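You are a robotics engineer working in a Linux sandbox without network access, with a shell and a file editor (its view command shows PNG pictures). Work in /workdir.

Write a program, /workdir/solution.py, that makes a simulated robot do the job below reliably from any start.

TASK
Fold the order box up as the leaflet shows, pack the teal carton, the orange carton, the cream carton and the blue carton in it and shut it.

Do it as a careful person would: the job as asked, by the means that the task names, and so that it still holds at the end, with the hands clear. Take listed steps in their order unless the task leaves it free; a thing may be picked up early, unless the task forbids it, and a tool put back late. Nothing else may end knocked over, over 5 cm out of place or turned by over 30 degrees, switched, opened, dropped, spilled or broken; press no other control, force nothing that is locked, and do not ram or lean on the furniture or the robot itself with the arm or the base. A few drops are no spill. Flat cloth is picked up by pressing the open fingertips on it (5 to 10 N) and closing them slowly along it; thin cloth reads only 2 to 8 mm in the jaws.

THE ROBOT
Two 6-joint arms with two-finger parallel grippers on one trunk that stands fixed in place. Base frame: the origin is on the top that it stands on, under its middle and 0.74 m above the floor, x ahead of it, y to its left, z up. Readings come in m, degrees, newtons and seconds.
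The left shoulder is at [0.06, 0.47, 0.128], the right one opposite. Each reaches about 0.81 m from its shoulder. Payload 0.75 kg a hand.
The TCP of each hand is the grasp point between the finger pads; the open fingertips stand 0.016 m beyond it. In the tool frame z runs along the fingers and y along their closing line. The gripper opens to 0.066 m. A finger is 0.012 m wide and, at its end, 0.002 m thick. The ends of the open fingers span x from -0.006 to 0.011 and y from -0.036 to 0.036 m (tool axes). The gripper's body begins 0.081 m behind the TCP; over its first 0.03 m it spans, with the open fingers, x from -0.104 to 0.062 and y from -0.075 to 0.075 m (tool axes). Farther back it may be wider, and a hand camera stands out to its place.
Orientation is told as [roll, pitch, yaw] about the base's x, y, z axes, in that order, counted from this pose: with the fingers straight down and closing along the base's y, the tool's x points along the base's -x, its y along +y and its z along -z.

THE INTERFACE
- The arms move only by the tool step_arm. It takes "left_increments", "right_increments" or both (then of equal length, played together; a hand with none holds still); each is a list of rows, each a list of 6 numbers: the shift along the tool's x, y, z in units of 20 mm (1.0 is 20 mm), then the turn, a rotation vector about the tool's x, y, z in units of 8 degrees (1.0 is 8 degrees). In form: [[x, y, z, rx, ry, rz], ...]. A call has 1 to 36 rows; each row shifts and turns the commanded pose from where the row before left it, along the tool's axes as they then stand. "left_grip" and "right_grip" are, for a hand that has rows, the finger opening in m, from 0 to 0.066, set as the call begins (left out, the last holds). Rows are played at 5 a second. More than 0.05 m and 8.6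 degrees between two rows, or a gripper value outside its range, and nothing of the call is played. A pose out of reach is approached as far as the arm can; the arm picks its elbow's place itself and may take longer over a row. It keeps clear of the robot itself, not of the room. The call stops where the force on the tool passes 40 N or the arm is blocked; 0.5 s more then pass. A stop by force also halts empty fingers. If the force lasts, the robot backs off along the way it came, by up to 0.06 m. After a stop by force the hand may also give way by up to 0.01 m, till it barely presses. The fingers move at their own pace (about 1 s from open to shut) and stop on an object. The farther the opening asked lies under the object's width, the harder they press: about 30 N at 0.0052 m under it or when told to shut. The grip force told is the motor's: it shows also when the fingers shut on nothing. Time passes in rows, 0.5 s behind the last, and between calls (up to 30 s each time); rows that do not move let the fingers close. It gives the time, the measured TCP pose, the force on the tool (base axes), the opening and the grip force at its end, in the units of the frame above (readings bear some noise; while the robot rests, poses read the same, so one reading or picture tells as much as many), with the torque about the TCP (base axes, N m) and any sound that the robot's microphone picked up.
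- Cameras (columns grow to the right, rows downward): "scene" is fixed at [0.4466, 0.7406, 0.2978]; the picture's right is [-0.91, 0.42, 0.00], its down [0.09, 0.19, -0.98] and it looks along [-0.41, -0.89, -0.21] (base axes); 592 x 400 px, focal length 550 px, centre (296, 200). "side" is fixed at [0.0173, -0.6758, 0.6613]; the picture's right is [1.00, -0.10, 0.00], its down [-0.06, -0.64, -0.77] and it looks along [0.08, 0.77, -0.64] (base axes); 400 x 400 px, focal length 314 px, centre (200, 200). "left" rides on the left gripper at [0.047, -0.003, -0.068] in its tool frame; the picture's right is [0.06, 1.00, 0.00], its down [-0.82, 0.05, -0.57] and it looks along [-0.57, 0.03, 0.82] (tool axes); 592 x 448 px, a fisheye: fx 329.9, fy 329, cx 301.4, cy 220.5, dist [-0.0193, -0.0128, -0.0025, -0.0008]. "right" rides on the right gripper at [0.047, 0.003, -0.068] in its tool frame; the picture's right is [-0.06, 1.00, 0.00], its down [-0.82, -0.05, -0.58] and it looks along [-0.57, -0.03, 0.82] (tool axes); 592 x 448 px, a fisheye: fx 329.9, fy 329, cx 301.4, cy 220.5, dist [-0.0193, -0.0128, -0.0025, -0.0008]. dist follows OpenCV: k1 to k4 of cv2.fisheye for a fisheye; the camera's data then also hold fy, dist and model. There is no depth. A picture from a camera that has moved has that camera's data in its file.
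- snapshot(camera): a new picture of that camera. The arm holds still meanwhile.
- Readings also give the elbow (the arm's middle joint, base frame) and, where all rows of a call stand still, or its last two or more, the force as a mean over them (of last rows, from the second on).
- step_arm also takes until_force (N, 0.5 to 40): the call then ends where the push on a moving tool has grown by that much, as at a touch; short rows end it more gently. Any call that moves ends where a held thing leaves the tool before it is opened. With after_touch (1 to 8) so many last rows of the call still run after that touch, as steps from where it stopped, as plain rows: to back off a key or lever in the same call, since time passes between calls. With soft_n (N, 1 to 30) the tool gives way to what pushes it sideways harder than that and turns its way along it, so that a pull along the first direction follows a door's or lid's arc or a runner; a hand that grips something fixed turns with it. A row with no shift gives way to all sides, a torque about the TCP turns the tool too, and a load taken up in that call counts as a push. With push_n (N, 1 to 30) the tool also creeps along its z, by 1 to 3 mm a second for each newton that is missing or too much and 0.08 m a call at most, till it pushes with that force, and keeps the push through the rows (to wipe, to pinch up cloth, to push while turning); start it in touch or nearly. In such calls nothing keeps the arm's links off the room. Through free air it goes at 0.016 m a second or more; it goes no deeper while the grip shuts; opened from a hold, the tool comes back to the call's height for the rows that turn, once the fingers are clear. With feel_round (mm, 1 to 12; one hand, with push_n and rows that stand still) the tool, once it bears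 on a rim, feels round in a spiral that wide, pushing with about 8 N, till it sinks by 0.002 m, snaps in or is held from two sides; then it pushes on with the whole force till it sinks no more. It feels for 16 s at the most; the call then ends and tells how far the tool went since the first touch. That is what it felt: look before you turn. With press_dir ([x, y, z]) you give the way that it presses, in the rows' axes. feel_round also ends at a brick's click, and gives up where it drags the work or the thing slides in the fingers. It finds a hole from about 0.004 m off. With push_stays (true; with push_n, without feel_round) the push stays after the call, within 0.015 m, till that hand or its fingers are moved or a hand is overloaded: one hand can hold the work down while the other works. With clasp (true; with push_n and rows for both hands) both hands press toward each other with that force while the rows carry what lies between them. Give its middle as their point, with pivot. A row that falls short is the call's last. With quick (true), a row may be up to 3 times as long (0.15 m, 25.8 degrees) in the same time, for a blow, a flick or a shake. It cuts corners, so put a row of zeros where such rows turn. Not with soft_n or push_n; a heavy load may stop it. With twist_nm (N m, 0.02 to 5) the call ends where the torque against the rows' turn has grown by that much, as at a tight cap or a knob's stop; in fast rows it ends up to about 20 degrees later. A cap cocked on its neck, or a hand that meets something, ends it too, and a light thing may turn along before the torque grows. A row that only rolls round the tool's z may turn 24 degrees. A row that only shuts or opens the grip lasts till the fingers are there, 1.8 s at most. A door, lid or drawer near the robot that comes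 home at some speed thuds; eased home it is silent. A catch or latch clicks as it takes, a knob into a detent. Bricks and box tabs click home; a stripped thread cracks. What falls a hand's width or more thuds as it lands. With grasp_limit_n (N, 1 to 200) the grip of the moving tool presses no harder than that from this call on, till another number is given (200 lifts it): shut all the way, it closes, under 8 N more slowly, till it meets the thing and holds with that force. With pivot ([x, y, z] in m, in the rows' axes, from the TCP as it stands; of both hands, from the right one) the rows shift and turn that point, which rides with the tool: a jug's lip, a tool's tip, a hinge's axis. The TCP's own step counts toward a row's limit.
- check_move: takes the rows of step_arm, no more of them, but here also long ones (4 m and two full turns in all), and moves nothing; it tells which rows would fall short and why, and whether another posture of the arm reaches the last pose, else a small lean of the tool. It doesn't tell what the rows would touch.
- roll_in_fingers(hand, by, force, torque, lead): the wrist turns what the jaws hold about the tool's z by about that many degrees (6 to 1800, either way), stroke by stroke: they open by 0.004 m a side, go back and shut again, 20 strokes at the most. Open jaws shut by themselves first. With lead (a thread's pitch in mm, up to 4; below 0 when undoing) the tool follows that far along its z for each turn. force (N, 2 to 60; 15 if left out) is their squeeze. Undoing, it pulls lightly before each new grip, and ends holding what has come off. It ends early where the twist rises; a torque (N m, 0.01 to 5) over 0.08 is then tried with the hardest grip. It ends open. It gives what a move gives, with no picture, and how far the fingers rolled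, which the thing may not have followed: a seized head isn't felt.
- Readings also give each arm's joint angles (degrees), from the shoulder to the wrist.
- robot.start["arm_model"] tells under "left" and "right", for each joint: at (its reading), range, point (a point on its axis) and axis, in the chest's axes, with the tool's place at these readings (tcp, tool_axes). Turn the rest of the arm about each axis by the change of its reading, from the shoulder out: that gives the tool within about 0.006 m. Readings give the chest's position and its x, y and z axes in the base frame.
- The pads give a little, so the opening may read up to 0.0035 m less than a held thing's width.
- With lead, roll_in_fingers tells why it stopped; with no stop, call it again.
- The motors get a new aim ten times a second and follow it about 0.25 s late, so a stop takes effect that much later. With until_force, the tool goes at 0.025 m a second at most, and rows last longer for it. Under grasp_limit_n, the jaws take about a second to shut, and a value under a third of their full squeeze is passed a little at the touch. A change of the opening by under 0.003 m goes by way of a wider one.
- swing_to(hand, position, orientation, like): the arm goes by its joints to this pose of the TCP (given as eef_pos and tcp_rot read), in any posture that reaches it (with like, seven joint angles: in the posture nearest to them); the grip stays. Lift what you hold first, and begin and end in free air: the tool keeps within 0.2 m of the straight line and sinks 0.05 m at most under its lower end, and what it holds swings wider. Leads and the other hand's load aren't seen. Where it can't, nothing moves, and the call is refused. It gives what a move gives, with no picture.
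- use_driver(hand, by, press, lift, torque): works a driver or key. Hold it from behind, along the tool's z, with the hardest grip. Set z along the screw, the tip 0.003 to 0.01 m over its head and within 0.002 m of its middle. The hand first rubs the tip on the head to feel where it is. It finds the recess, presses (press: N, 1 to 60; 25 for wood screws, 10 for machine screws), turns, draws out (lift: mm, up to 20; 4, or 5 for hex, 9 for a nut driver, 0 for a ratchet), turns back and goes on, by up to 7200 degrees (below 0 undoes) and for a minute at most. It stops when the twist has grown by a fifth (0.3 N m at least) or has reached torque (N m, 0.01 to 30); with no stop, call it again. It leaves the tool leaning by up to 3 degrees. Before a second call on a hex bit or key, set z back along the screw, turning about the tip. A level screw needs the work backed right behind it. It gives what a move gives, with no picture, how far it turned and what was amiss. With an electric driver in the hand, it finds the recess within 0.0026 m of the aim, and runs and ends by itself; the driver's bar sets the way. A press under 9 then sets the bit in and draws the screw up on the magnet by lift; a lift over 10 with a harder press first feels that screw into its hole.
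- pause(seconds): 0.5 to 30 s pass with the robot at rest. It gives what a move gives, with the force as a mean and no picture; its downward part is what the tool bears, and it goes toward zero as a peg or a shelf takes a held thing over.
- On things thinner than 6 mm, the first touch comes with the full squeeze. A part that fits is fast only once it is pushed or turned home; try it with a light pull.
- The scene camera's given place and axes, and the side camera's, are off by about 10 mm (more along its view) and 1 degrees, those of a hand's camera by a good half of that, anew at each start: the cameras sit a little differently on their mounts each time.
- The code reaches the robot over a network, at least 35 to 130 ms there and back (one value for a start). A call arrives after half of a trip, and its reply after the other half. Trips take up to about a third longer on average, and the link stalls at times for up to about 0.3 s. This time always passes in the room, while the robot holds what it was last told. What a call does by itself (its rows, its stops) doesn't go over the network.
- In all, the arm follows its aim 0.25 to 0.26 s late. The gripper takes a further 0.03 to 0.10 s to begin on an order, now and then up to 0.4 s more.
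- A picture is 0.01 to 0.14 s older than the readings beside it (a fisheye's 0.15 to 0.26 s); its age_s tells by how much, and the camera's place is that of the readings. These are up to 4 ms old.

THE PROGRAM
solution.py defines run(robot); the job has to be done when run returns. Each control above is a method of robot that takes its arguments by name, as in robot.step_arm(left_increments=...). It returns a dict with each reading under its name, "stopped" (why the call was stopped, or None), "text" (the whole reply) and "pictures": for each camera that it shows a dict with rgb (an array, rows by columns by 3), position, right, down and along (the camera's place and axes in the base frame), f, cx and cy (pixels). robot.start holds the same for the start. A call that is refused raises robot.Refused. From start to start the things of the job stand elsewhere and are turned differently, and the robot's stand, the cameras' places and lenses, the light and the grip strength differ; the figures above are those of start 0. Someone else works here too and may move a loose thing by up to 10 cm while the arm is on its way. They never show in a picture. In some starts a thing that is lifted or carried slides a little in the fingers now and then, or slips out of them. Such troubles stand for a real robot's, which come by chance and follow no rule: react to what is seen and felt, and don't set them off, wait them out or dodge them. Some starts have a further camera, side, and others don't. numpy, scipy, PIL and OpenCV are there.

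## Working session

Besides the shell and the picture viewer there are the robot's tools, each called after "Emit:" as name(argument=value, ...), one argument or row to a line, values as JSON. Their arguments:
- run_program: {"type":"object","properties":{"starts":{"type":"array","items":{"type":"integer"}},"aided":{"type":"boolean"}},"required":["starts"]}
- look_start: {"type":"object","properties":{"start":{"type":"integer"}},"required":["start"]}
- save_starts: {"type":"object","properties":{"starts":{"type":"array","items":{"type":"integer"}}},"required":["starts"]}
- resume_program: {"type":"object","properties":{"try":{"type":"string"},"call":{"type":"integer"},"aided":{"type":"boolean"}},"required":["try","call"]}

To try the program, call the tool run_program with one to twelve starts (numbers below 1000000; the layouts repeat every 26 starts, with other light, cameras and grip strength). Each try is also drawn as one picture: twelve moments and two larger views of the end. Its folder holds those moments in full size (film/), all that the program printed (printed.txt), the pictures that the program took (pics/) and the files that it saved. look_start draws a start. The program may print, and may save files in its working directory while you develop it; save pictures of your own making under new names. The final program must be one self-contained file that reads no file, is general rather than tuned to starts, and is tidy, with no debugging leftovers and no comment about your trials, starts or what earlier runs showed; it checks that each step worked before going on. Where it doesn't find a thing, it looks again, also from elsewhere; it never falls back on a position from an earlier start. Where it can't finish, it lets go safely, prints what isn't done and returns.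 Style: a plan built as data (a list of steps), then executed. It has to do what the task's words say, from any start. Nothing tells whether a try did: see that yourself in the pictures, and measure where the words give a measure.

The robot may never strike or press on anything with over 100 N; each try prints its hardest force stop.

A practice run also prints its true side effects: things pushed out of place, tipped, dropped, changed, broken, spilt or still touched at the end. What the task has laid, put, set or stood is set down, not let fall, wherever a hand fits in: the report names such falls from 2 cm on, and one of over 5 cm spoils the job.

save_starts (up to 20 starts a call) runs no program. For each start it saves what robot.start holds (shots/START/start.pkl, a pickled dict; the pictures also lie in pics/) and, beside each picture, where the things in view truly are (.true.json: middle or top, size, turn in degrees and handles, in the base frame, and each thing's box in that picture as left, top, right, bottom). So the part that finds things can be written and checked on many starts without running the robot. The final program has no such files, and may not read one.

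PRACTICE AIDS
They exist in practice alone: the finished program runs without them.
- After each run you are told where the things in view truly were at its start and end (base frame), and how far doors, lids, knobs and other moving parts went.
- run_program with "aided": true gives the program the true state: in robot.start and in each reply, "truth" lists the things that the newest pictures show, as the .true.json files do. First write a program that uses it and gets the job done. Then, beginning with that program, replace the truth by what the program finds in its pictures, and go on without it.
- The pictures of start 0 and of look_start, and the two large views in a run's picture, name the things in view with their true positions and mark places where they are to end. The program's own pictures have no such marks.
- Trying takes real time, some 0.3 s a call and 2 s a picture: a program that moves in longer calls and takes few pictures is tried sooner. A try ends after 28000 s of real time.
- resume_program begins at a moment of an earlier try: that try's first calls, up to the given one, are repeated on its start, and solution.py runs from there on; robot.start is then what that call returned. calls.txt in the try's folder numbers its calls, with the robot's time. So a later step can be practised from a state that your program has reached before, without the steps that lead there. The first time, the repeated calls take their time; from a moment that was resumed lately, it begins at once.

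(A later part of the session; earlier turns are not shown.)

```bash
cd /workdir; cat dev/p6_ways.py
```

```text
# ---------------------------------------------------------------- ways to place the hands (box frame)

HOVER = 0.065
LID_MIDDLE = 0.19
FRONT_LENGTH, FLAP_LENGTH = 0.101, 0.0398
PRISE_WIDTH, SCOOP_WIDTH = 0.06, 0.055
EVERYTHING = set(PANELS)


def crease_frame(name):
    """Origin on the table under the middle of a crease of the flat blank; x points across it toward the parent panel."""
    _, point, axis, _ = PANELS[name]
    inward = np.cross(axis, UP)
    return Pose(point * [1, 1, 0] + [0, LID_MIDDLE * ("wing" in name), 0], np.c_[inward, np.cross(UP, inward), UP])


def rear_finger(x, z, lean, spin, width, push=(0, 0), skew=0.0):
    """Hand pose in a crease frame that has the tip of the rear finger at x, z; for a width below 0, of the front finger."""
    R = hand_rot(skew, lean, spin)
    return Pose(np.array([x, 0, z]) + R[:, 1] * np.sign(spin) * width / 2, R, (push[0], 0, push[1]))


def on_arc(angle, radius, behind):
    """x and z of a point behind a panel that stands at an angle."""
    c, s = np.cos(np.radians(angle)), np.sin(np.radians(angle))
    return -radius * c - behind * s, CARD / 2 + radius * s - behind * c


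def arc_force(angle, along, across):
    c, s = np.cos(np.radians(angle)), np.sin(np.radians(angle))
    return along * c + across * s, -along * s + across * c


def astride(name, place, heading, spin, angles):
    """Hand pose with a panel between the fingertips, which lie at a place of the flat sheet and point along a heading on it."""
    z, y = rot_z(heading)[:, 0], UP * np.sign(spin)
    return panel_poses(angles)[name] @ Pose([*place, CARD / 2], np.c_[np.cross(y, z), y, z])


def with_hover(poses, height=HOVER):
    return [poses[0].shifted(UP * height)] + poses


def parking_place(arm):
    return Pose([0.27, arm.shoulder[1] * 0.85, 0.2], hand_rot(0))


def presses(places, states, touched, motions=(), leans=(15, 30, 42), hover=HOVER):
    """Shut fingers that press on a flat part at one of these places; with motions, they take it along."""
    turns = [(heading, lean, spin) for heading in range(0, 360, 30) for lean in (0, *leans) for spin in (0, 90, -90, 180)
             if lean or not spin]
    reaches = []
    for number, (u, v) in enumerate(places):
        for heading, lean, spin in turns:
            pose = Pose([u, v, CARD], hand_rot(heading, lean, spin))
            poses = with_hover([pose], hover) + [motion @ pose for motion in motions]
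            reaches.append(Reach(poses, 0.0, 0.002 * number + (lean / 42) ** 2 * 0.006))
    return reaches, states[:1] + states, touched


def clamps(angles, states, touched, motions=()):
    """Fingers that grip a wall from above: the rolled front wall, or else a side. With motions, they take it along."""
    if angles["top"] + angles["inner"] > 160:
        grips = [("front", (u, -0.095), 90, 0.0035) for u in (0, 0.04, -0.04, 0.07, -0.07)]
    else:
        grips = [(name, (su * 0.123, v), 90 + 90 * su, 0) for v in (0, 0.035, -0.035)
                 for name, su in (("left side", -1), ("right side", 1)) if angles[name] > 50]
    reaches = []
    for number, (name, place, heading, inward) in enumerate(grips):
        for tilt, spin in itertools.product((0, 15, -15, 30, -30, 42, -42), (1, -1)):
            pose = astride(name, place, heading + tilt, spin, angles).shifted([0, inward, 0])
            poses = with_hover([pose], 0.045) + [motion @ pose for motion in motions]
            reaches.append(Reach(poses, 0.03, 0.0005 * number + (tilt / 42) ** 2 * 0.004))
    return reaches, states[:1] + states, touched


def moving_task(angles, motions):
    """One hand takes the box along by a wall; as long as it has none, both press on it."""
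    if angles["left side"] > 50:
        return Task(angles, clamps(angles, [{}], EVERYTHING, motions))
    return Task(angles, *(presses(places, [{}], EVERYTHING, motions, (15, 30))
                          for places in ([(0, -0.03), (0.05, -0.03), (-0.05, -0.03)], [(0, 0.22), (0.05, 0.2), (-0.05, 0.2)])))


def prising(frame, spin, x, z, push=(0, 0)):
    """Hand pose with the rear fingertip at x, z; the front one stays just clear of the card till the hand has tilted over."""
    return frame @ rear_finger(x, z, 8.5 - min(20, 52 * z / PRISE_WIDTH), spin, PRISE_WIDTH, push)


def edge_height(name, angles):
    """How high a panel's free edge stands over the table."""
    _, point, axis, outline = PANELS[name]
    farthest = outline[(outline @ np.cross(UP, axis)[:2]).argmax()]
    return (panel_poses(angles)[name] @ [*farthest, 0])[2]


def carrying(frame, length, top):
    """Ways for the rear finger to get under a panel and carry it over: their poses, cost and style."""
    for spin, lean, skew in itertools.product((90, -90), (40, 32), (0, 12, -12, 25, -25, 35, -35)):
        poses = [frame @ rear_finger(*on_arc(angle, radius, 0), lean, spin, SCOOP_WIDTH, skew=skew)
                 for angle, radius in ((0, length + 0.012), (top / 2, length - 0.01), (top, length - 0.01))]
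        yield poses, abs(skew) / 5000 + (40 - lean) / 4000, dict(frame=frame, length=length, spin=spin, lean=lean, skew=skew)


def side_task(angles, name, top, **_):
    """A finger prises a side up by its edge, gets under it and carries it over."""
    frame, ears = crease_frame(name), [child for child in PANELS if PANELS[child][0] == name]
    reaches = [Reach(with_hover([prising(frame, style["spin"], *place) for place in ((-WALL, 0), (0.006 - WALL, 0.022))] + poses),
                     SCOOP_WIDTH, cost, **style) for poses, cost, style in carrying(frame, WALL, top)]
    states = [{name: angle} for angle in (0, 0, 30, 10, top / 2)] + [{name: top, **dict.fromkeys(ears, -45)}]
    places = [(frame @ [x, y, 0])[:2] for x, y in ((0.08, 0), (0.11, 0), (0.06, 0), (0.09, 0.025), (0.09, -0.025))]
    return Task(angles, (reaches, states, {name, "floor", *ears}), presses(places, states[::5], {"floor", "back"}),
                borne=[frame.p[:2], *places[3:]], push=frame.R[:, 0])


def flap_task(angles, name, top, **_):
    """A finger gets under a flap of the raised lid and carries it over, while the other hand has the lid down on the table."""
    frame = crease_frame(name)
    if name == "flap":
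        offsets, spots = (0.05, -0.05), ((0.046, 0), (0.046, 0.012), (0.046, -0.012))
    else:
        offsets, spots = (0,), ((0.08, 0), (0.065, 0.025), (0.065, -0.025), (0.1, 0))
    reaches = [Reach(with_hover(poses), SCOOP_WIDTH, cost, **style)
               for y in offsets for poses, cost, style in carrying(frame @ Pose([0, y, 0]), FLAP_LENGTH, top)]
    states = [{"floor": angles["back"], name: angle} for angle in (0, 0, top / 2, top)]
    places = [(frame @ [x, y, 0])[:2] for x, y in spots]
    return Task(angles, (reaches, states, {name, "lid"}), presses(places, states[::3], {"lid", name}, hover=0.08),
                borne=[(0.08, 0.24), (-0.08, 0.24)])


def ear_task(angles, name, top):
    """Fingers astride an ear turn it about its crease."""
    side, (su, sv) = PANELS[name][0], np.sign(PANELS[name][3][0])
    states = [{}, {name: 0}] + [{name: angle, side: 88} for angle in np.linspace(0, top, 5)[1:]]
    reaches = []
    for spin, tilt in itertools.product((1, -1), (0, 15, -15, 28)):
        grip = dict(name=name, place=(su * 0.129, sv * 0.104), heading=90 + 90 * su + su * sv * tilt, spin=spin)
        poses = with_hover([astride(**grip, angles={**angles, **state}) for state in states[1:]], 0.04)
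        reaches.append(Reach(poses, 0.02, abs(tilt) / 4000, grip=grip))
    places = [(-0.05 * su, 0), (0, -0.04 * sv), (0, 0.17)]
    return Task(angles, (reaches, states, {name, side}), presses(places, states[::5], {"floor", "lid"}), borne=places)


def roll_state(front, bend):
    """The inner wall's crease takes most of a bend till that wall meets the ears."""
    top = np.interp(bend, [0, 50, 145, 180], [0, 12, 20, 90])
    return {"front": front, "top": top, "inner": bend - top}


def inner_wall_fork(spin, front, bend):
    pose = astride("inner", (0, -0.136), 90, spin, roll_state(front, bend))
    return pose.shifted(0.004 * pose.R[:, 0])


def bend_task(angles):
    """Fingers prise the inner wall up, take it between them, bend it over and lift the front wall by it."""
    reaches, frame = [], crease_frame("front")
    for spin, bend in itertools.product((90, -90), (120, 113)):
        poses = [prising(frame, spin, -FRONT_LENGTH, 0), prising(frame, spin, 0.006 - FRONT_LENGTH, 0.034),
                 frame @ rear_finger(-FRONT_LENGTH - 0.012, 0, 40, spin, SCOOP_WIDTH)]
        poses += [inner_wall_fork(spin, *state) for state in ((5, 45), (0, bend), (60, 52))]
        reaches.append(Reach(with_hover(poses), 0.04, (120 - bend) / 1500,
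                             frame=frame, length=FRONT_LENGTH, spin=spin, lean=40, skew=0, bend=bend))
    states = [roll_state(*state) for state in ((0, 0), (0, 0), (20, 0), (8, 0), (5, 45), (0, 118), (60, 52))]
    places = [(0, 0.035), (0.03, 0.035), (-0.03, 0.035), (0.05, 0.025), (-0.05, 0.025)]
    return Task(angles, (reaches, states, {"front", "top", "inner", "floor"}), presses(places, states[::6], {"floor"}),
                borne=[frame.p[:2]], push=frame.R[:, 0])


# While the rear finger stands behind the raised front wall, the other one rolls the inner wall over the ears.
# Height of the rear fingertip, the hand's lean and its opening.
ROLL = [(0.051, 56, 0.057), (0.051, 56, 0.047), (0.045, 40, 0.047), (0.036, 24, 0.047), (0.029, 13, 0.041), (0.025, 6, 0.032),
        (0.02, 2, 0.022), (0.016, 0, 0.013)]


def lifting_front(u, spin, angle, radius, behind, newtons=0):
    lean = np.interp(angle, [45, 90], [45, ROLL[0][1]])
    return (crease_frame("front") @ rear_finger(*on_arc(angle, radius, behind), lean, spin, OPEN, arc_force(angle, 0, newtons))).shifted([u, 0, 0])


def rolling(u, spin, height, lean, width):
    return (crease_frame("front") @ rear_finger(-0.0035, height, lean, spin, width, (min(lean / 8, 5), 0))).shifted([u, 0, 0])


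def roll_task(angles):
    """Fingers push the front wall up and roll the inner wall over the ears; the other hand then presses on its top."""
    reaches = []
    for u, spin in itertools.product((0, 0.03, -0.03), (90, -90)):
        poses = [lifting_front(u, spin, *stage) for stage in ((25, 0.064, 0.006), (25, 0.04, 0.006), (90, 0.05, 0.002))]
        reaches.append(Reach(with_hover(poses + [rolling(u, spin, *ROLL[i]) for i in (4, -1)]), 0.055, abs(u) / 20, u=u, spin=spin))
    states = [roll_state(*state) for state in ((25, 70), (25, 70), (25, 70), (90, 70), (90, 120), (90, 175))]
    tops = [Reach(with_hover([Pose([side * u, -0.066, 0.0545], hand_rot(90 + 90 * side + skew, lean, spin))], 0.03), 0.0,
                  (lean + abs(skew) / 2) / 8000)
            for side, u, skew, lean, spin in itertools.product((1, -1), (0.06, 0.078), (0, 25, -25, 45, -45), (0, 15, 28, 40), (90, -90))]
    return Task(angles, (reaches, states, {"front", "top", "inner", "floor"}),
                presses([(0, 0.04), (0.035, 0.04), (-0.035, 0.04), (0, 0.1)], states[::3], {"floor", "back"}),
                (tops, states[-1:] * 2, EVERYTHING, -1))


def tipping(angle):
    """The motion of the box when it tips over its back crease."""
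    return panel_poses({"floor": angle})["floor"]


def tipping_task(angles, top):
    """One hand holds the back wall down; the other one tips the box by its front wall, so that the back crease gives."""
    states = [{"floor": angle, "back": angle} for angle in (0, top / 2, top)]
    return Task(angles, clamps(angles, states, EVERYTHING, [tipping(top / 2), tipping(top)]),
                presses([(0, 0.088), (0.015, 0.088), (-0.015, 0.088)], states[::2], {"floor", "back", "lid"}), borne=[(0, 0.15)])


def gripping(carton, heading, lean, spin):
    """Hand pose across a carton, which is given by the middle of its underside, with x along its length."""
    return carton @ Pose([0, 0, 0.009], hand_rot(heading, lean, spin))


GRIPS = list(itertools.product((0, 180), (0, 12, 24), (0, 180)))


def packing_task(angles, hands, **_):
    """The hand on the tray's side reaches all places in the box."""
    reaches = [Reach(with_hover([gripping(place, *grip) for place in PLACES.values()], 0.07), 0.034, grip[1] / 4000)
               for grip in GRIPS]
    return Task(angles, (reaches, [{}] * 5, EVERYTHING), hands=hands, fetching=True)


def carton_task(angles, carton, place):
    """A hand takes a carton from where it lies to its place in the box."""
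    reaches = []
    for (heading, lean, spin), turned in itertools.product(GRIPS, (0, 180)):
        taking, setting = gripping(carton, heading + turned, lean, spin), gripping(place, heading, lean, spin)
        poses = [taking.shifted(UP * 0.07), taking.shifted(UP * 0.03), setting.shifted(UP * 0.07), setting]
        reaches.append(Reach(poses, 0.034, lean / 4000, grip=(heading + turned, lean, spin)))
    return Task(angles, (reaches, [{}] * 4, EVERYTHING))


def touching(angles, name, v, R):
    """Hand pose with the shut fingertips against the outside of a panel, on the box's middle line."""
    panel = panel_poses(angles)[name]
    return Pose(panel @ [0, v, -np.abs(panel.R[:, 2] @ R[:, :2]) @ [0.0052, 0.002]], R)


def lid_push(back, lid, lean, spin, skew):
    """Hand pose with the tip of the rear finger on the outside of the lid."""
    frame = crease_frame("back")
    x, _, z = frame.inv() @ (panel_poses({"back": back, "lid": lid})["lid"] @ [0, 0.237, -0.002])
    return frame @ rear_finger(x, z, lean, spin, SCOOP_WIDTH, skew=skew)


RAISING = [(4, 0), (45, 0), (90, 0), (90, 25)]  # angles of the back wall and the lid


def raising_task(angles):
    """A finger gets under the sloping lid and pushes it past upright, so that its crease gives too."""
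    reaches = []
    for spin, skew, lean in itertools.product((90, -90), (0, 20, -20, 35, -35), (40, 32)):
        poses = [lid_push(*stage, lean, spin, skew) for stage in RAISING]
        reaches.append(Reach([poses[0].shifted(-0.075 * poses[0].R[:, 2])] + poses, SCOOP_WIDTH,
                             abs(skew) / 8000 + (40 - lean) / 4000, style=(lean, spin, skew)))
    states = [{}] * 2 + [{"back": back, "lid": lid} for back, lid in RAISING[1:]]
    places = [(u, v) for u in (0, 0.04, -0.04) for v in (-0.027, -0.021)]
    return Task(angles, (reaches, states, {"lid", "flap"}), presses(places, states[1:], {"floor"}, leans=(14, 19, 24)))


# Angles of the back wall and the lid, the finger's place on the lid, and how far the hand has risen from its first lean to its last.
CLOSING = [(30, 0, 0.222, 0), (60, 0, 0.222, 0), (90, 0, 0.218, 0.2), (90, 40, 0.18, 0.6), (90, 64, 0.175, 0.85), (90, 90, 0.175, 1)]
# Place (v, z) and lean of the fingers whose flank stands against the front wall at first, and then turns the flap in.
STOPPING = (-0.0745, 0.035, 45)
TUCKING = [(-0.108, 0.066, 7), (-0.09, 0.065, 8), (-0.071, 0.06, 20), (-0.055, 0.058, 33)]


def closing(stage, first, last, spin, skew):
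    back, lid, v, part = (np.interp(stage, range(len(CLOSING)), column) for column in np.transpose(CLOSING))
    return touching({"back": back, "lid": lid}, "lid", v, hand_rot(skew - 90, first + (last - first) * part, spin))


def tucking(v, z, lean, tilt, spin, newtons=0):
    R = rot_x(lean) @ hand_rot(0, tilt, spin)
    return Pose([0, v - np.abs(R[1, :2]) @ [0.0052, 0.002], z], R, (0, newtons, 0))


def shut_task(angles):
    """Shut fingers push the lid over, while the other hand stands against the front wall and then tucks the flap in."""
    reaches, stops = [], []
    for style in itertools.product((50, 40), (15, 32), (0, 90, -90), (0, 20, -20, 40, -40)):
        poses = [closing(stage, *style) for stage in range(len(CLOSING))]
        reaches.append(Reach(with_hover([poses[0].shifted([0, 0.025, 0])] + poses, 0.04), 0.0,
                             abs(style[3]) / 8000 + (50 - style[0]) / 5000, style=style))
    states = [{}] * 3 + [{"back": back, "lid": lid} for back, lid, *_ in CLOSING[1:]]
    for style in itertools.product((0, 18, -18, 32, -32), (0, 180, 90, -90)):
        poses = [tucking(*stage, *style) for stage in (STOPPING, TUCKING[1], TUCKING[-1])]
        stops.append(Reach([poses[0].shifted([0, -0.025, 0.05])] + poses, 0.0, abs(style[0]) / 6000 + 0.003 * (style[1] == -90), style=style))
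    return Task(angles, (reaches, states, {"lid", "flap"}),
                (stops, [states[2], states[5], states[6], {**states[6], "flap": 105}], {"front", "top", "inner", "flap", "lid"}, -2))
```

```bash
cd /workdir; cat dev/p1_base.py dev/p2_arm.py dev/p3_box.py
```

```text
import collections
import contextlib
import copy
import itertools
import re

import numpy as np
import cv2
from scipy.ndimage import gaussian_filter, map_coordinates
from scipy.optimize import least_squares
from scipy.spatial import cKDTree
from scipy.spatial.transform import Rotation

HANDS = ("left", "right")
DOWN = np.diag([-1.0, 1.0, -1.0])
UP = np.array([0.0, 0.0, 1.0])
TIP = np.array([0.0038, 0.0, 0.016])  # middle of the fingertips, in the tool frame
OPEN = 0.066


class Trouble(Exception):
    """A step that cannot be finished."""


class Moved(Trouble):
    """A thing that is no longer where a step was planned for it."""


# ---------------------------------------------------------------- geometry

def turn(axis, angle):
    """Rotation matrix about a unit axis; the angle is in radians."""
    x, y, z = axis
    c, s = np.cos(angle), np.sin(angle)
    d = 1 - c
    return np.array([[c + x * x * d, x * y * d - z * s, x * z * d + y * s],
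                     [x * y * d + z * s, c + y * y * d, y * z * d - x * s],
                     [x * z * d - y * s, y * z * d + x * s, c + z * z * d]])


def rot_x(degrees):
    return turn((1, 0, 0), np.radians(degrees))


def rot_y(degrees):
    return turn((0, 1, 0), np.radians(degrees))


def rot_z(degrees):
    return turn((0, 0, 1), np.radians(degrees))


def exp_rot(vector):
    angle = np.sqrt(vector @ vector)
    return turn(vector / angle, angle) if angle > 1e-12 else np.eye(3)


def log_rot(matrix):
    skew = np.array([matrix[2, 1] - matrix[1, 2], matrix[0, 2] - matrix[2, 0], matrix[1, 0] - matrix[0, 1]]) / 2
    sine, cosine = np.sqrt(skew @ skew), (np.trace(matrix) - 1) / 2
    if cosine < -0.9:
        return Rotation.from_matrix(matrix).as_rotvec()
    return skew * (np.arctan2(sine, cosine) / sine if sine > 1e-12 else 1.0)


def nearest_rotation(matrix):
    u, _, v = np.linalg.svd(matrix)
    return u @ v


def wrap(degrees, period=360.0):
    return (degrees + period / 2) % period - period / 2


def hand_rot(heading, lean=0.0, spin=0.0):
    """Tool axes: the fingers lean from straight down toward the heading, then spin about themselves."""
    return rot_z(heading) @ rot_y(-lean) @ DOWN @ rot_z(spin)


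class Pose:
    """A place p with axes R; as the aim of a hand, also the force that the hand is to exert there."""

    def __init__(self, p, R=np.eye(3), push=(0, 0, 0)):
        self.p, self.R, self.push = np.asarray(p, float), R, np.asarray(push, float)

    def __matmul__(self, other):
        if isinstance(other, Pose):
            return Pose(self.p + self.R @ other.p, self.R @ other.R, self.R @ other.push)
        return np.asarray(other, float) @ self.R.T + self.p

    def inv(self):
        return Pose(-self.R.T @ self.p, self.R.T)

    def shifted(self, by):
        return Pose(self.p + by, self.R, self.push)

    def pressing(self, newtons):
        return Pose(self.p, self.R, -newtons * UP)

    def toward(self, other, part):
        return Pose(self.p + (other.p - self.p) * part, self.R @ exp_rot(log_rot(self.R.T @ other.R) * part),
                    self.push + (other.push - self.push) * part)

    def gap(self, other):
        """Distance in m and angle in degrees."""
        return np.linalg.norm(other.p - self.p), np.degrees(np.linalg.norm(log_rot(self.R.T @ other.R)))

    @property
    def yaw(self):
        return np.degrees(np.arctan2(self.R[1, 0], self.R[0, 0]))


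def on_table(x, y, yaw):
    return Pose([x, y, 0.0], rot_z(yaw))


# ---------------------------------------------------------------- arms

JOINTS = [0, 1, 3, 4, 5, 6]  # the third reading is no joint
UPPER_ARM, FOREARM, HAND_LENGTH, CRANK = 0.3059, 0.3, 0.2, np.radians(11.24)


class Arm:
    """One arm: its chain of joints, where it truly is for given readings, and how it trails its command."""

    def __init__(self, name, start):
        model, chest = start["arm_model"][name], np.array(start["chest position"])
        self.name = name
        self.at = np.radians(np.array(model["at"])[JOINTS])
        self.points = np.array(model["point"])[JOINTS] + chest
        self.axes = np.array(model["axis"])[JOINTS]
        self.axes /= np.linalg.norm(self.axes, axis=1)[:, None]
        self.limits = np.radians(np.array(model["range"])[JOINTS]) + np.radians([2.5, -2.5])
        self.rest = Pose(np.array(model["tcp"]) + chest, nearest_rotation(np.array(model["tool_axes"]).T))
        self.shoulder = self.chain(np.zeros(6))[2][1]
        side = 1 if name == "left" else -1
        self.nominal_mount = Pose([0.047, -0.003 * side, -0.068], rot_z(90 - 3.4 * side) @ rot_x(-35.1))
        self.errors = np.zeros(len(ERROR_SPREAD))
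        self.trailing, self.doubt = TRAILING.copy(), np.array([np.diag(row ** 2) for row in TRAILING_SPREAD])
        self.way, self.load = np.zeros(6), np.zeros((0, 3))  # way: how each joint moved last; load: points round a thing in the hand
        self.read(start)
        self.resync()

    def chain(self, q):
        """Tool pose, joint axes and joint points for joint angles q."""
        R, t, axes, points = np.eye(3), np.zeros(3), np.empty((6, 3)), np.empty((6, 3))
        for i in range(6):
            axes[i], points[i] = R @ self.axes[i], R @ self.points[i] + t
            R = R @ turn(self.axes[i], q[i] - self.at[i])
            t = points[i] - R @ self.points[i]
        return Pose(t, R) @ self.rest, axes, points

    def weight_torque(self, q):
        """Rough torque of the arm's own weight about each joint."""
        tool, axes, points = self.chain(q)
        masses = [(1.0, (points[1] + points[2]) / 2, 1), (0.8, (points[2] + points[4]) / 2, 3),
                  (0.9, (points[4] + tool.p) / 2 - 0.01 * tool.R[:, 0], 5)]
        torque = np.zeros(6)
        for mass, centre, last in masses:
            lever = centre - points[:last + 1]
            torque[:last + 1] += 9.8 * mass * (lever[:, 0] * axes[:last + 1, 1] - lever[:, 1] * axes[:last + 1, 0])
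        return torque

    @staticmethod
    def deviation(torque, way, errors):
        """How far the true joint angles lie from their readings: offset, flex and play."""
        return errors[:6] + errors[12:18] * torque - errors[18:24] * way

    def mount(self, errors=None):
        errors = self.errors if errors is None else errors
        return Pose(self.nominal_mount.p + errors[6:9], exp_rot(errors[9:12]) @ self.nominal_mount.R)

    def true_tool(self, q, way):
        return self.chain(q + self.deviation(self.weight_torque(q), way, self.errors))[0].shifted(self.errors[24:])

    def solve(self, tool, q):
        """Joint angles near q that put the chain's tool at a pose, and what is left over."""
        q = q.copy()
        for _ in range(40):
            now, axes, points = self.chain(q)
            miss = np.r_[tool.p - now.p, 0.2 * log_rot(tool.R @ now.R.T)]
            if np.abs(miss).max() < 2e-6:
                break
            jac = np.vstack([np.cross(axes, now.p - points).T, 0.2 * axes.T])
            step = np.linalg.solve(jac.T @ jac + 1e-6 * np.eye(6), jac.T @ miss)
            q += step * min(1.0, 0.3 / np.abs(step).max())
        return q, np.linalg.norm(miss)

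    def joints_for(self, tip, q, way):
        """Readings at which the fingertips truly stand at a pose."""
        off = self.deviation(self.weight_torque(q), way, self.errors)
        true, miss = self.solve(tip.shifted(-self.errors[24:]) @ Pose(-TIP), q + off)
        q = true - self.deviation(self.weight_torque(true), way, self.errors)
        if miss > 1e-3 or np.any(q < self.limits[:, 0]) or np.any(q > self.limits[:, 1]):
            raise Trouble(f"the {self.name} arm does not reach {np.round(tip.p, 3)} (joints {np.degrees(q).round()})")
        return q

    def postures(self, P, R):
        """Rough joint angles along runs of fingertip places and axes, for the better wrist flip, and their margin in degrees."""
        sign, wrist = self.axes[0, 2], P + R @ (-TIP - [0, 0, HAND_LENGTH]) - self.shoulder
        bend = np.arccos(np.clip(((wrist ** 2).sum(axis=-1) - UPPER_ARM ** 2 - FOREARM ** 2) / (2 * UPPER_ARM * FOREARM), -1, 1))
        lift = (np.arctan2(np.hypot(wrist[..., 0], wrist[..., 1]), wrist[..., 2])
                - np.arctan2(FOREARM * np.sin(bend), UPPER_ARM + FOREARM * np.cos(bend)))
        heading = np.arctan2(wrist[..., 1], wrist[..., 0])
        c, s, C, S = (f(angle)[..., None] for angle in (heading, lift + bend) for f in (np.cos, np.sin))
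        outward, y = c * R[..., 0, :] + s * R[..., 1, :], c * R[..., 1, :] - s * R[..., 0, :]
        x, z = C * outward - S * R[..., 2, :], S * outward + C * R[..., 2, :]
        q = np.stack([sign * heading, lift - CRANK, bend + CRANK, sign * np.arctan2(y[..., 2], x[..., 2]),
                      np.arccos(np.clip(z[..., 2], -1, 1)), sign * np.arctan2(z[..., 1], -z[..., 0])], axis=-1)
        q = wrap(np.array([q, q * [1, 1, 1, 1, -1, 1] + np.pi * np.array([0, 0, 0, 1, 0, 1])]), 2 * np.pi)
        q[..., 1:, :] = q[..., :1, :] + np.cumsum(wrap(np.diff(q, axis=-2), 2 * np.pi), axis=-2)
        margin = np.minimum(q - self.limits[:, 0], self.limits[:, 1] - q).min(axis=-1)
        margin = np.degrees(np.minimum(margin, np.minimum(np.abs(q[..., 4]) - 0.22, bend / 2 - 0.1)).min(axis=-1))
        flipped = np.diff(np.minimum(margin, 25) - np.abs(q[..., 3]).max(axis=-1), axis=0)[0] > 0
        return np.where(flipped[..., None, None], q[1], q[0]), np.where(flipped, margin[1], margin[0])

    def joints_along(self, *tips):
        return self.postures(np.array([tip.p for tip in tips]), np.array([tip.R for tip in tips]))[0]

    def read(self, reply):
        name = self.name
        self.reading = Pose(reply[name + "_eef_pos"],
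                            Rotation.from_euler("xyz", reply[name + "_tcp_rot"], degrees=True).as_matrix() @ DOWN)
        self.angles = reply[name + "_joint angles"]
        q = np.radians(np.array(self.angles)[JOINTS])
        self.q = (q + self.solve(self.reading, q)[0]) / 2
        self.force = np.array(reply[name + "_wrist_force"])
        self.width = reply[name + "_grip_width"]
        self.squeeze = reply[name + "_grasp_force"]

    def resync(self):
        """Takes the measured pose as the commanded one."""
        self.command, self.q_command, self.q_goal = self.reading, self.q.copy(), self.q.copy()
        self.goal = self.tip

    @property
    def tip(self):
        return self.true_tool(self.q, self.way) @ Pose(TIP)

    def effort(self, tip, q):
        """How far the soft joints have to be led on for the fingertips to exert their push."""
        _, axes, points = self.chain(q)
        return np.cross(axes, tip.p - points) @ tip.push / STIFFNESS

    def commands_for(self, tips):
        """Joint commands that lead the fingertips through poses, ahead by the friction and the sag."""
        q, way, anchor, plan = self.q_goal, self.way, self.q_goal + self.effort(self.goal, self.q_goal), []
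        for tip in tips:
            q = self.joints_for(tip, q, way)
            led = q + self.effort(tip, q)
            moved = np.abs(led - anchor) > np.radians(0.12)
            way, anchor = np.where(moved, np.sign(led - anchor), way), np.where(moved, led, anchor)
            plan.append((tip, q, way, led + self.lead(q, way)))
        return plan

    def causes(self, q, way):
        torque = self.weight_torque(q)
        return np.c_[way, way * np.abs(torque), torque, np.ones(6)]

    def lead(self, q, way):
        """How far the command has to be ahead of the joints, for their friction and their sag."""
        return (self.trailing * self.causes(q, way)).sum(axis=1)

    def learn_trailing(self):
        """Updates the lead from how far the arm has come to rest behind its command in free air."""
        self.doubt[:, 3, 3] += np.radians(0.06) ** 2
        causes = self.causes(self.q, self.way)
        spread = np.einsum("ijk,ik->ij", self.doubt, causes)
        gain = spread / ((spread * causes).sum(axis=1) + np.radians(0.22) ** 2)[:, None]
        self.trailing += gain * np.clip(self.q_command - self.q - self.lead(self.q, self.way), -0.015, 0.015)[:, None]
        self.doubt -= gain[:, :, None] * spread[:, None]


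# For each joint: friction, friction per N m, sag per N m and a constant.
TRAILING = np.radians([[0.28, 0, 0, 0], [0.3, 0.05, -0.12, 0], [0.38, 0.03, -0.14, 0], [0.12, 0, -0.3, 0], [0.12, 0, 0, 0], [0.28, 0, 0, 0]])
TRAILING_SPREAD = np.radians([[0.12, 0.02, sag, 0.2] for sag in (0, 0.05, 0.06, 0.2, 0.2, 0)])
STIFFNESS = np.array([95.0, 250.0, 240.0, 70.0, 80.0, 40.0])  # N m per radian
# Joint offsets, the camera's shift and turn on its mount, flex per N m, play, and the shift of the arm's foot.
ERROR_SPREAD = np.r_[np.radians([1.0, 1.0, 1.0, 2.0, 2.0, 2.0]), [0.005] * 3, np.radians([0.7] * 3),
                     np.radians([0.01, 0.05, 0.1, 0.4, 0.4, 0.1]), np.radians([0.1, 0.05, 0.05, 0.15, 0.15, 0.15]), [0.002] * 3]


class Rig:
    """Both arms, moved through true fingertip poses."""

    def __init__(self, robot):
        self.robot = robot
        self.arms = {name: Arm(name, robot.start) for name in HANDS}
        self.clicks = 0

    def call(self, control, **arguments):
        try:
            return getattr(self.robot, control)(**arguments)
        except self.robot.Refused as refusal:
            raise Trouble(f"the robot refuses: {refusal}") from None

    def take(self, reply):
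        self.clicks += reply["text"].count("click")
        for arm in self.arms.values():
            arm.read(reply)
        return reply

    def move(self, paths, grip=None, pace=0.02, swing=6.0, wait=0, **options):
        """Leads each arm in paths through its list of poses, in step."""
        tips = {arm: [] for arm in paths}
        last = {arm: arm.goal for arm in paths}
        for i in range(max(len(path) for path in paths.values())):
            aims = {arm: path[min(i, len(path) - 1)] for arm, path in paths.items()}
            gaps = np.array([[*last[arm].gap(aims[arm]), np.linalg.norm(aims[arm].push - last[arm].push),
                              np.ptp(arm.joints_along(last[arm], aims[arm]), axis=0).max()] for arm in paths])
            count = max(1, int(np.ceil((gaps / [pace, swing, 6.5, 0.18]).max() - 1e-6)))
            for arm in paths:
                tips[arm] += [last[arm].toward(aims[arm], k / count) for k in range(1, count + 1)]
            last = aims
        plans = {arm: arm.commands_for(tips[arm] + [last[arm]] * wait) for arm in paths}
        for first in range(0, len(next(iter(plans.values()))), 32):
            self.play({arm: plan[first:first + 32] for arm, plan in plans.items()}, grip or {}, options)

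    def play(self, plans, grip, options):
        """Sends one call. A card that slips from between the fingers ends it early; the rest is then sent anew."""
        call = dict(options)
        runs = {arm: [arm.command] + [arm.chain(row[3])[0] for row in plan] for arm, plan in plans.items()}
        gaps = np.array([[a.gap(b) for a, b in zip(run, run[1:])] for run in runs.values()])
        counts = (gaps / [0.049, 8.5]).max(axis=(0, 2)).astype(int) + 1
        for arm, run in runs.items():
            aims = [a.toward(b, k / count) for a, b, count in zip(run, run[1:], counts) for k in range(count)] + run[-1:]
            steps = [a.inv() @ b for a, b in zip(aims, aims[1:])]
            call[arm.name + "_increments"] = [np.r_[step.p / 0.02, np.degrees(log_rot(step.R)) / 8].tolist() for step in steps]
            if arm in grip:
                call[arm.name + "_grip"] = float(grip[arm])
        reply = self.call("step_arm", **call)
        for arm, plan in plans.items():
            arm.command, (arm.goal, arm.q_goal, arm.way, arm.q_command) = runs[arm][-1], plan[-1]
        self.take(reply)
        slipped = re.search(r"row (\d+).*held thing left", reply["stopped"] or "")
        if slipped and not any(len(arm.load) for arm in plans):
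            rest = {arm: plan[np.searchsorted(np.cumsum(counts[:-1]), int(slipped[1])):] for arm, plan in plans.items()}
            for arm in self.arms.values():
                arm.command = arm.reading
                rest.setdefault(arm, [(arm.goal, arm.q_goal, arm.way, arm.q_command)] * max(map(len, rest.values())))
            return self.play(rest, grip, options)
        if reply["stopped"] or "out of reach" in reply["text"]:
            for arm in self.arms.values() if reply["stopped"] else plans:
                arm.resync()
            raise Trouble(f"a move was cut short: {reply['stopped'] or 'out of reach'}")
        for arm in plans:
            if np.abs(arm.q - arm.q_goal).max() > 0.2:
                arm.q_goal = arm.joints_for(arm.goal, arm.q, arm.way)

    def swing_to(self, arm, command):
        """Sends an arm through free air to a joint command; from then on, its commanded pose is a known one."""
        aim = arm.chain(command)[0]
        angles = Rotation.from_matrix(aim.R @ DOWN).as_euler("xyz", degrees=True)
        try:
            reply = self.take(self.call("swing_to", hand=arm.name, position=aim.p.tolist(), orientation=angles.tolist(),
                                        like=np.insert(np.degrees(command), 2, 0).tolist()))
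        except Trouble as trouble:
            print('   !!', trouble)
            rows = np.linspace(arm.q_command, command, 2 + int(np.abs(command - arm.q_command).max() / 0.07))[1:]
            for first in range(0, len(rows), 12):
                self.play({arm: [(arm.goal, q, arm.way, q) for q in rows[first:first + 12]]}, {}, {})
            return
        if reply["stopped"] or np.abs(arm.q - command).max() > 0.2:
            for each in self.arms.values():
                each.resync()
            raise Trouble(f"the {arm.name} arm did not arrive: {reply['stopped']}")
        arm.command, arm.q_command = aim, command

    def sync(self, arm):
        arm.resync()
        self.swing_to(arm, arm.q + arm.lead(arm.q, np.zeros(6)))

    def swing(self, arm, tip, q):
        """Goes by the joints to a fingertip pose, in the posture nearest to q."""
        q = arm.joints_for(tip, q, arm.way)
        way = np.where(np.abs(q - arm.q) > 0.02, np.sign(q - arm.q), arm.way)
        self.swing_to(arm, q + arm.lead(q, way))
        arm.goal, arm.q_goal, arm.way = tip, q, way

    def pause(self, seconds):
        self.take(self.call("pause", seconds=seconds))

    def picture(self, camera):
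        return self.call("snapshot", camera=camera)["pictures"][camera]

# ---------------------------------------------------------------- the box
# Box frame: the origin lies under the middle of the floor, u (x) runs to the box's right, v (y) toward its lid.

CARD = 0.003
HALF_WIDTH, HALF_DEPTH, WALL = 0.0965, 0.0715, 0.048


def mirrored(half):
    return half + [(-u, v) for u, v in half[::-1]]


def make_panels():
    """name: (parent, point on the crease, axis that folds it up, outline counter-clockwise), lying flat, in m."""
    panels = {
        "floor": (None, (0, 71.5), (-1, 0), mirrored([(96.5, -71.5), (96.5, 71.5)])),
        "front": ("floor", (0, -71.5), (-1, 0), mirrored([(97, -119.6), (97, -71.5)])),
        "top": ("front", (0, -119.6), (-1, 0), mirrored([(94.3, -126.6), (94.3, -119.6)])),
        "inner": ("top", (0, -126.6), (-1, 0), mirrored(
            [(37, -172.6), (38, -175.8), (69, -175.8), (70, -172.6), (90.8, -172.6), (94, -126.6)])),
        "back": ("floor", (0, 71.5), (1, 0), mirrored([(96.5, 71.5), (96.5, 119.6)])),
        "lid": ("back", (0, 119.6), (1, 0), mirrored([(92.2, 119.6), (92.2, 252.7)])),
        "flap": ("lid", (0, 252.7), (1, 0), mirrored([(86.8, 252.7), (75.5, 292.3)])),
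    }
    right = {
        "side": ("floor", (96.5, 0), (0, -1), [(96.5, -68.3), (144.5, -68.3), (144.5, 68.3), (96.5, 68.3)]),
        "front ear": ("side", (0, -68.3), (-1, 0),
                      [(99.8, -128.4), (132.5, -128.4), (142.6, -108.3), (142.6, -68.3), (99.8, -68.3)]),
        "back ear": ("side", (0, 68.3), (1, 0),
                     [(99.6, 68.3), (142.6, 68.3), (142.6, 104), (132.4, 123.8), (99.6, 123.8)]),
        "wing": ("lid", (92.2, 0), (0, -1),
                 [(92.2, 126), (100, 127.5), (108, 133), (120, 146), (132, 169.5), (132, 230), (92.2, 245.8)]),
    }
    for name, (parent, point, axis, outline) in right.items():
        for side, sign in (("right ", 1), ("left ", -1)):
            panels[side + name] = (side + parent if parent == "side" else parent, (point[0] * sign, point[1]),
                                   (axis[0], axis[1] * sign), [(u * sign, v) for u, v in outline[::sign]])
    return {name: (parent, np.r_[np.array(point) / 1000, CARD / 2], np.r_[axis, 0.0], np.array(outline) / 1000)
            for name, (parent, point, axis, outline) in panels.items()}


PANELS = make_panels()
SLOTS = [np.array([(a, -67), (a, -62.7), (b, -62.7), (b, -67)]) / 1000 for a, b in ((35.8, 71.5), (-71.5, -35.8))]


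def panel_poses(angles):
    """Where each panel's flat outline goes when the creases stand at these angles (degrees; 0 if left out).

    The floor's angle is that by which the box tips over its back crease."""
    poses = {}
    for name, (parent, point, axis, _) in PANELS.items():
        R = turn(axis, np.radians(angles.get(name, 0.0)))
        poses[name] = (poses[parent] if parent else Pose([0, 0, 0])) @ Pose(point - R @ point, R)
    return poses


def cut_edges():
    """Points along the cut edges: panel number, place on the flat sheet, outward normal."""
    rows = []
    for number, (name, (parent, point, axis, outline)) in enumerate(PANELS.items()):
        creases = [(point, axis)] * bool(parent) + [(p, a) for up, p, a, _ in PANELS.values() if up == name]
        for ring in [outline] + (SLOTS if name == "floor" else []):
            for a, b in zip(ring, np.roll(ring, -1, axis=0)):
                length = np.linalg.norm(b - a)
                along = (b - a) / length
                if any(abs((a - p[:2]) @ [x[1], -x[0]]) + abs((b - p[:2]) @ [x[1], -x[0]]) < 1e-4 for p, x in creases):
                    continue
                rows += [(number, *(a + along * t), along[1], -along[0]) for t in np.arange(0.003, length - 0.002, 0.003)]
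    rows = np.array(rows)
    return rows[:, 0].astype(int), rows[:, 1:3], rows[:, 3:5]


EDGE_PANEL, EDGE_PLACE, EDGE_NORMAL = cut_edges()


# The cartons: length, width and height, and the place of each in the box.
CARTONS = {"teal": (0.058, 0.042, 0.02), "orange": (0.062, 0.04, 0.018), "cream": (0.05, 0.036, 0.018), "blue": (0.054, 0.04, 0.02)}
PLACES = {name: Pose([u, v, CARD], rot_z(90)) for name, u, v in (
    ("teal", -0.037, -0.024), ("orange", 0.037, -0.022), ("cream", 0.037, 0.0398), ("blue", -0.037, 0.0378))}
TRAY = np.array([0.174, 0.204, 0.012])
```

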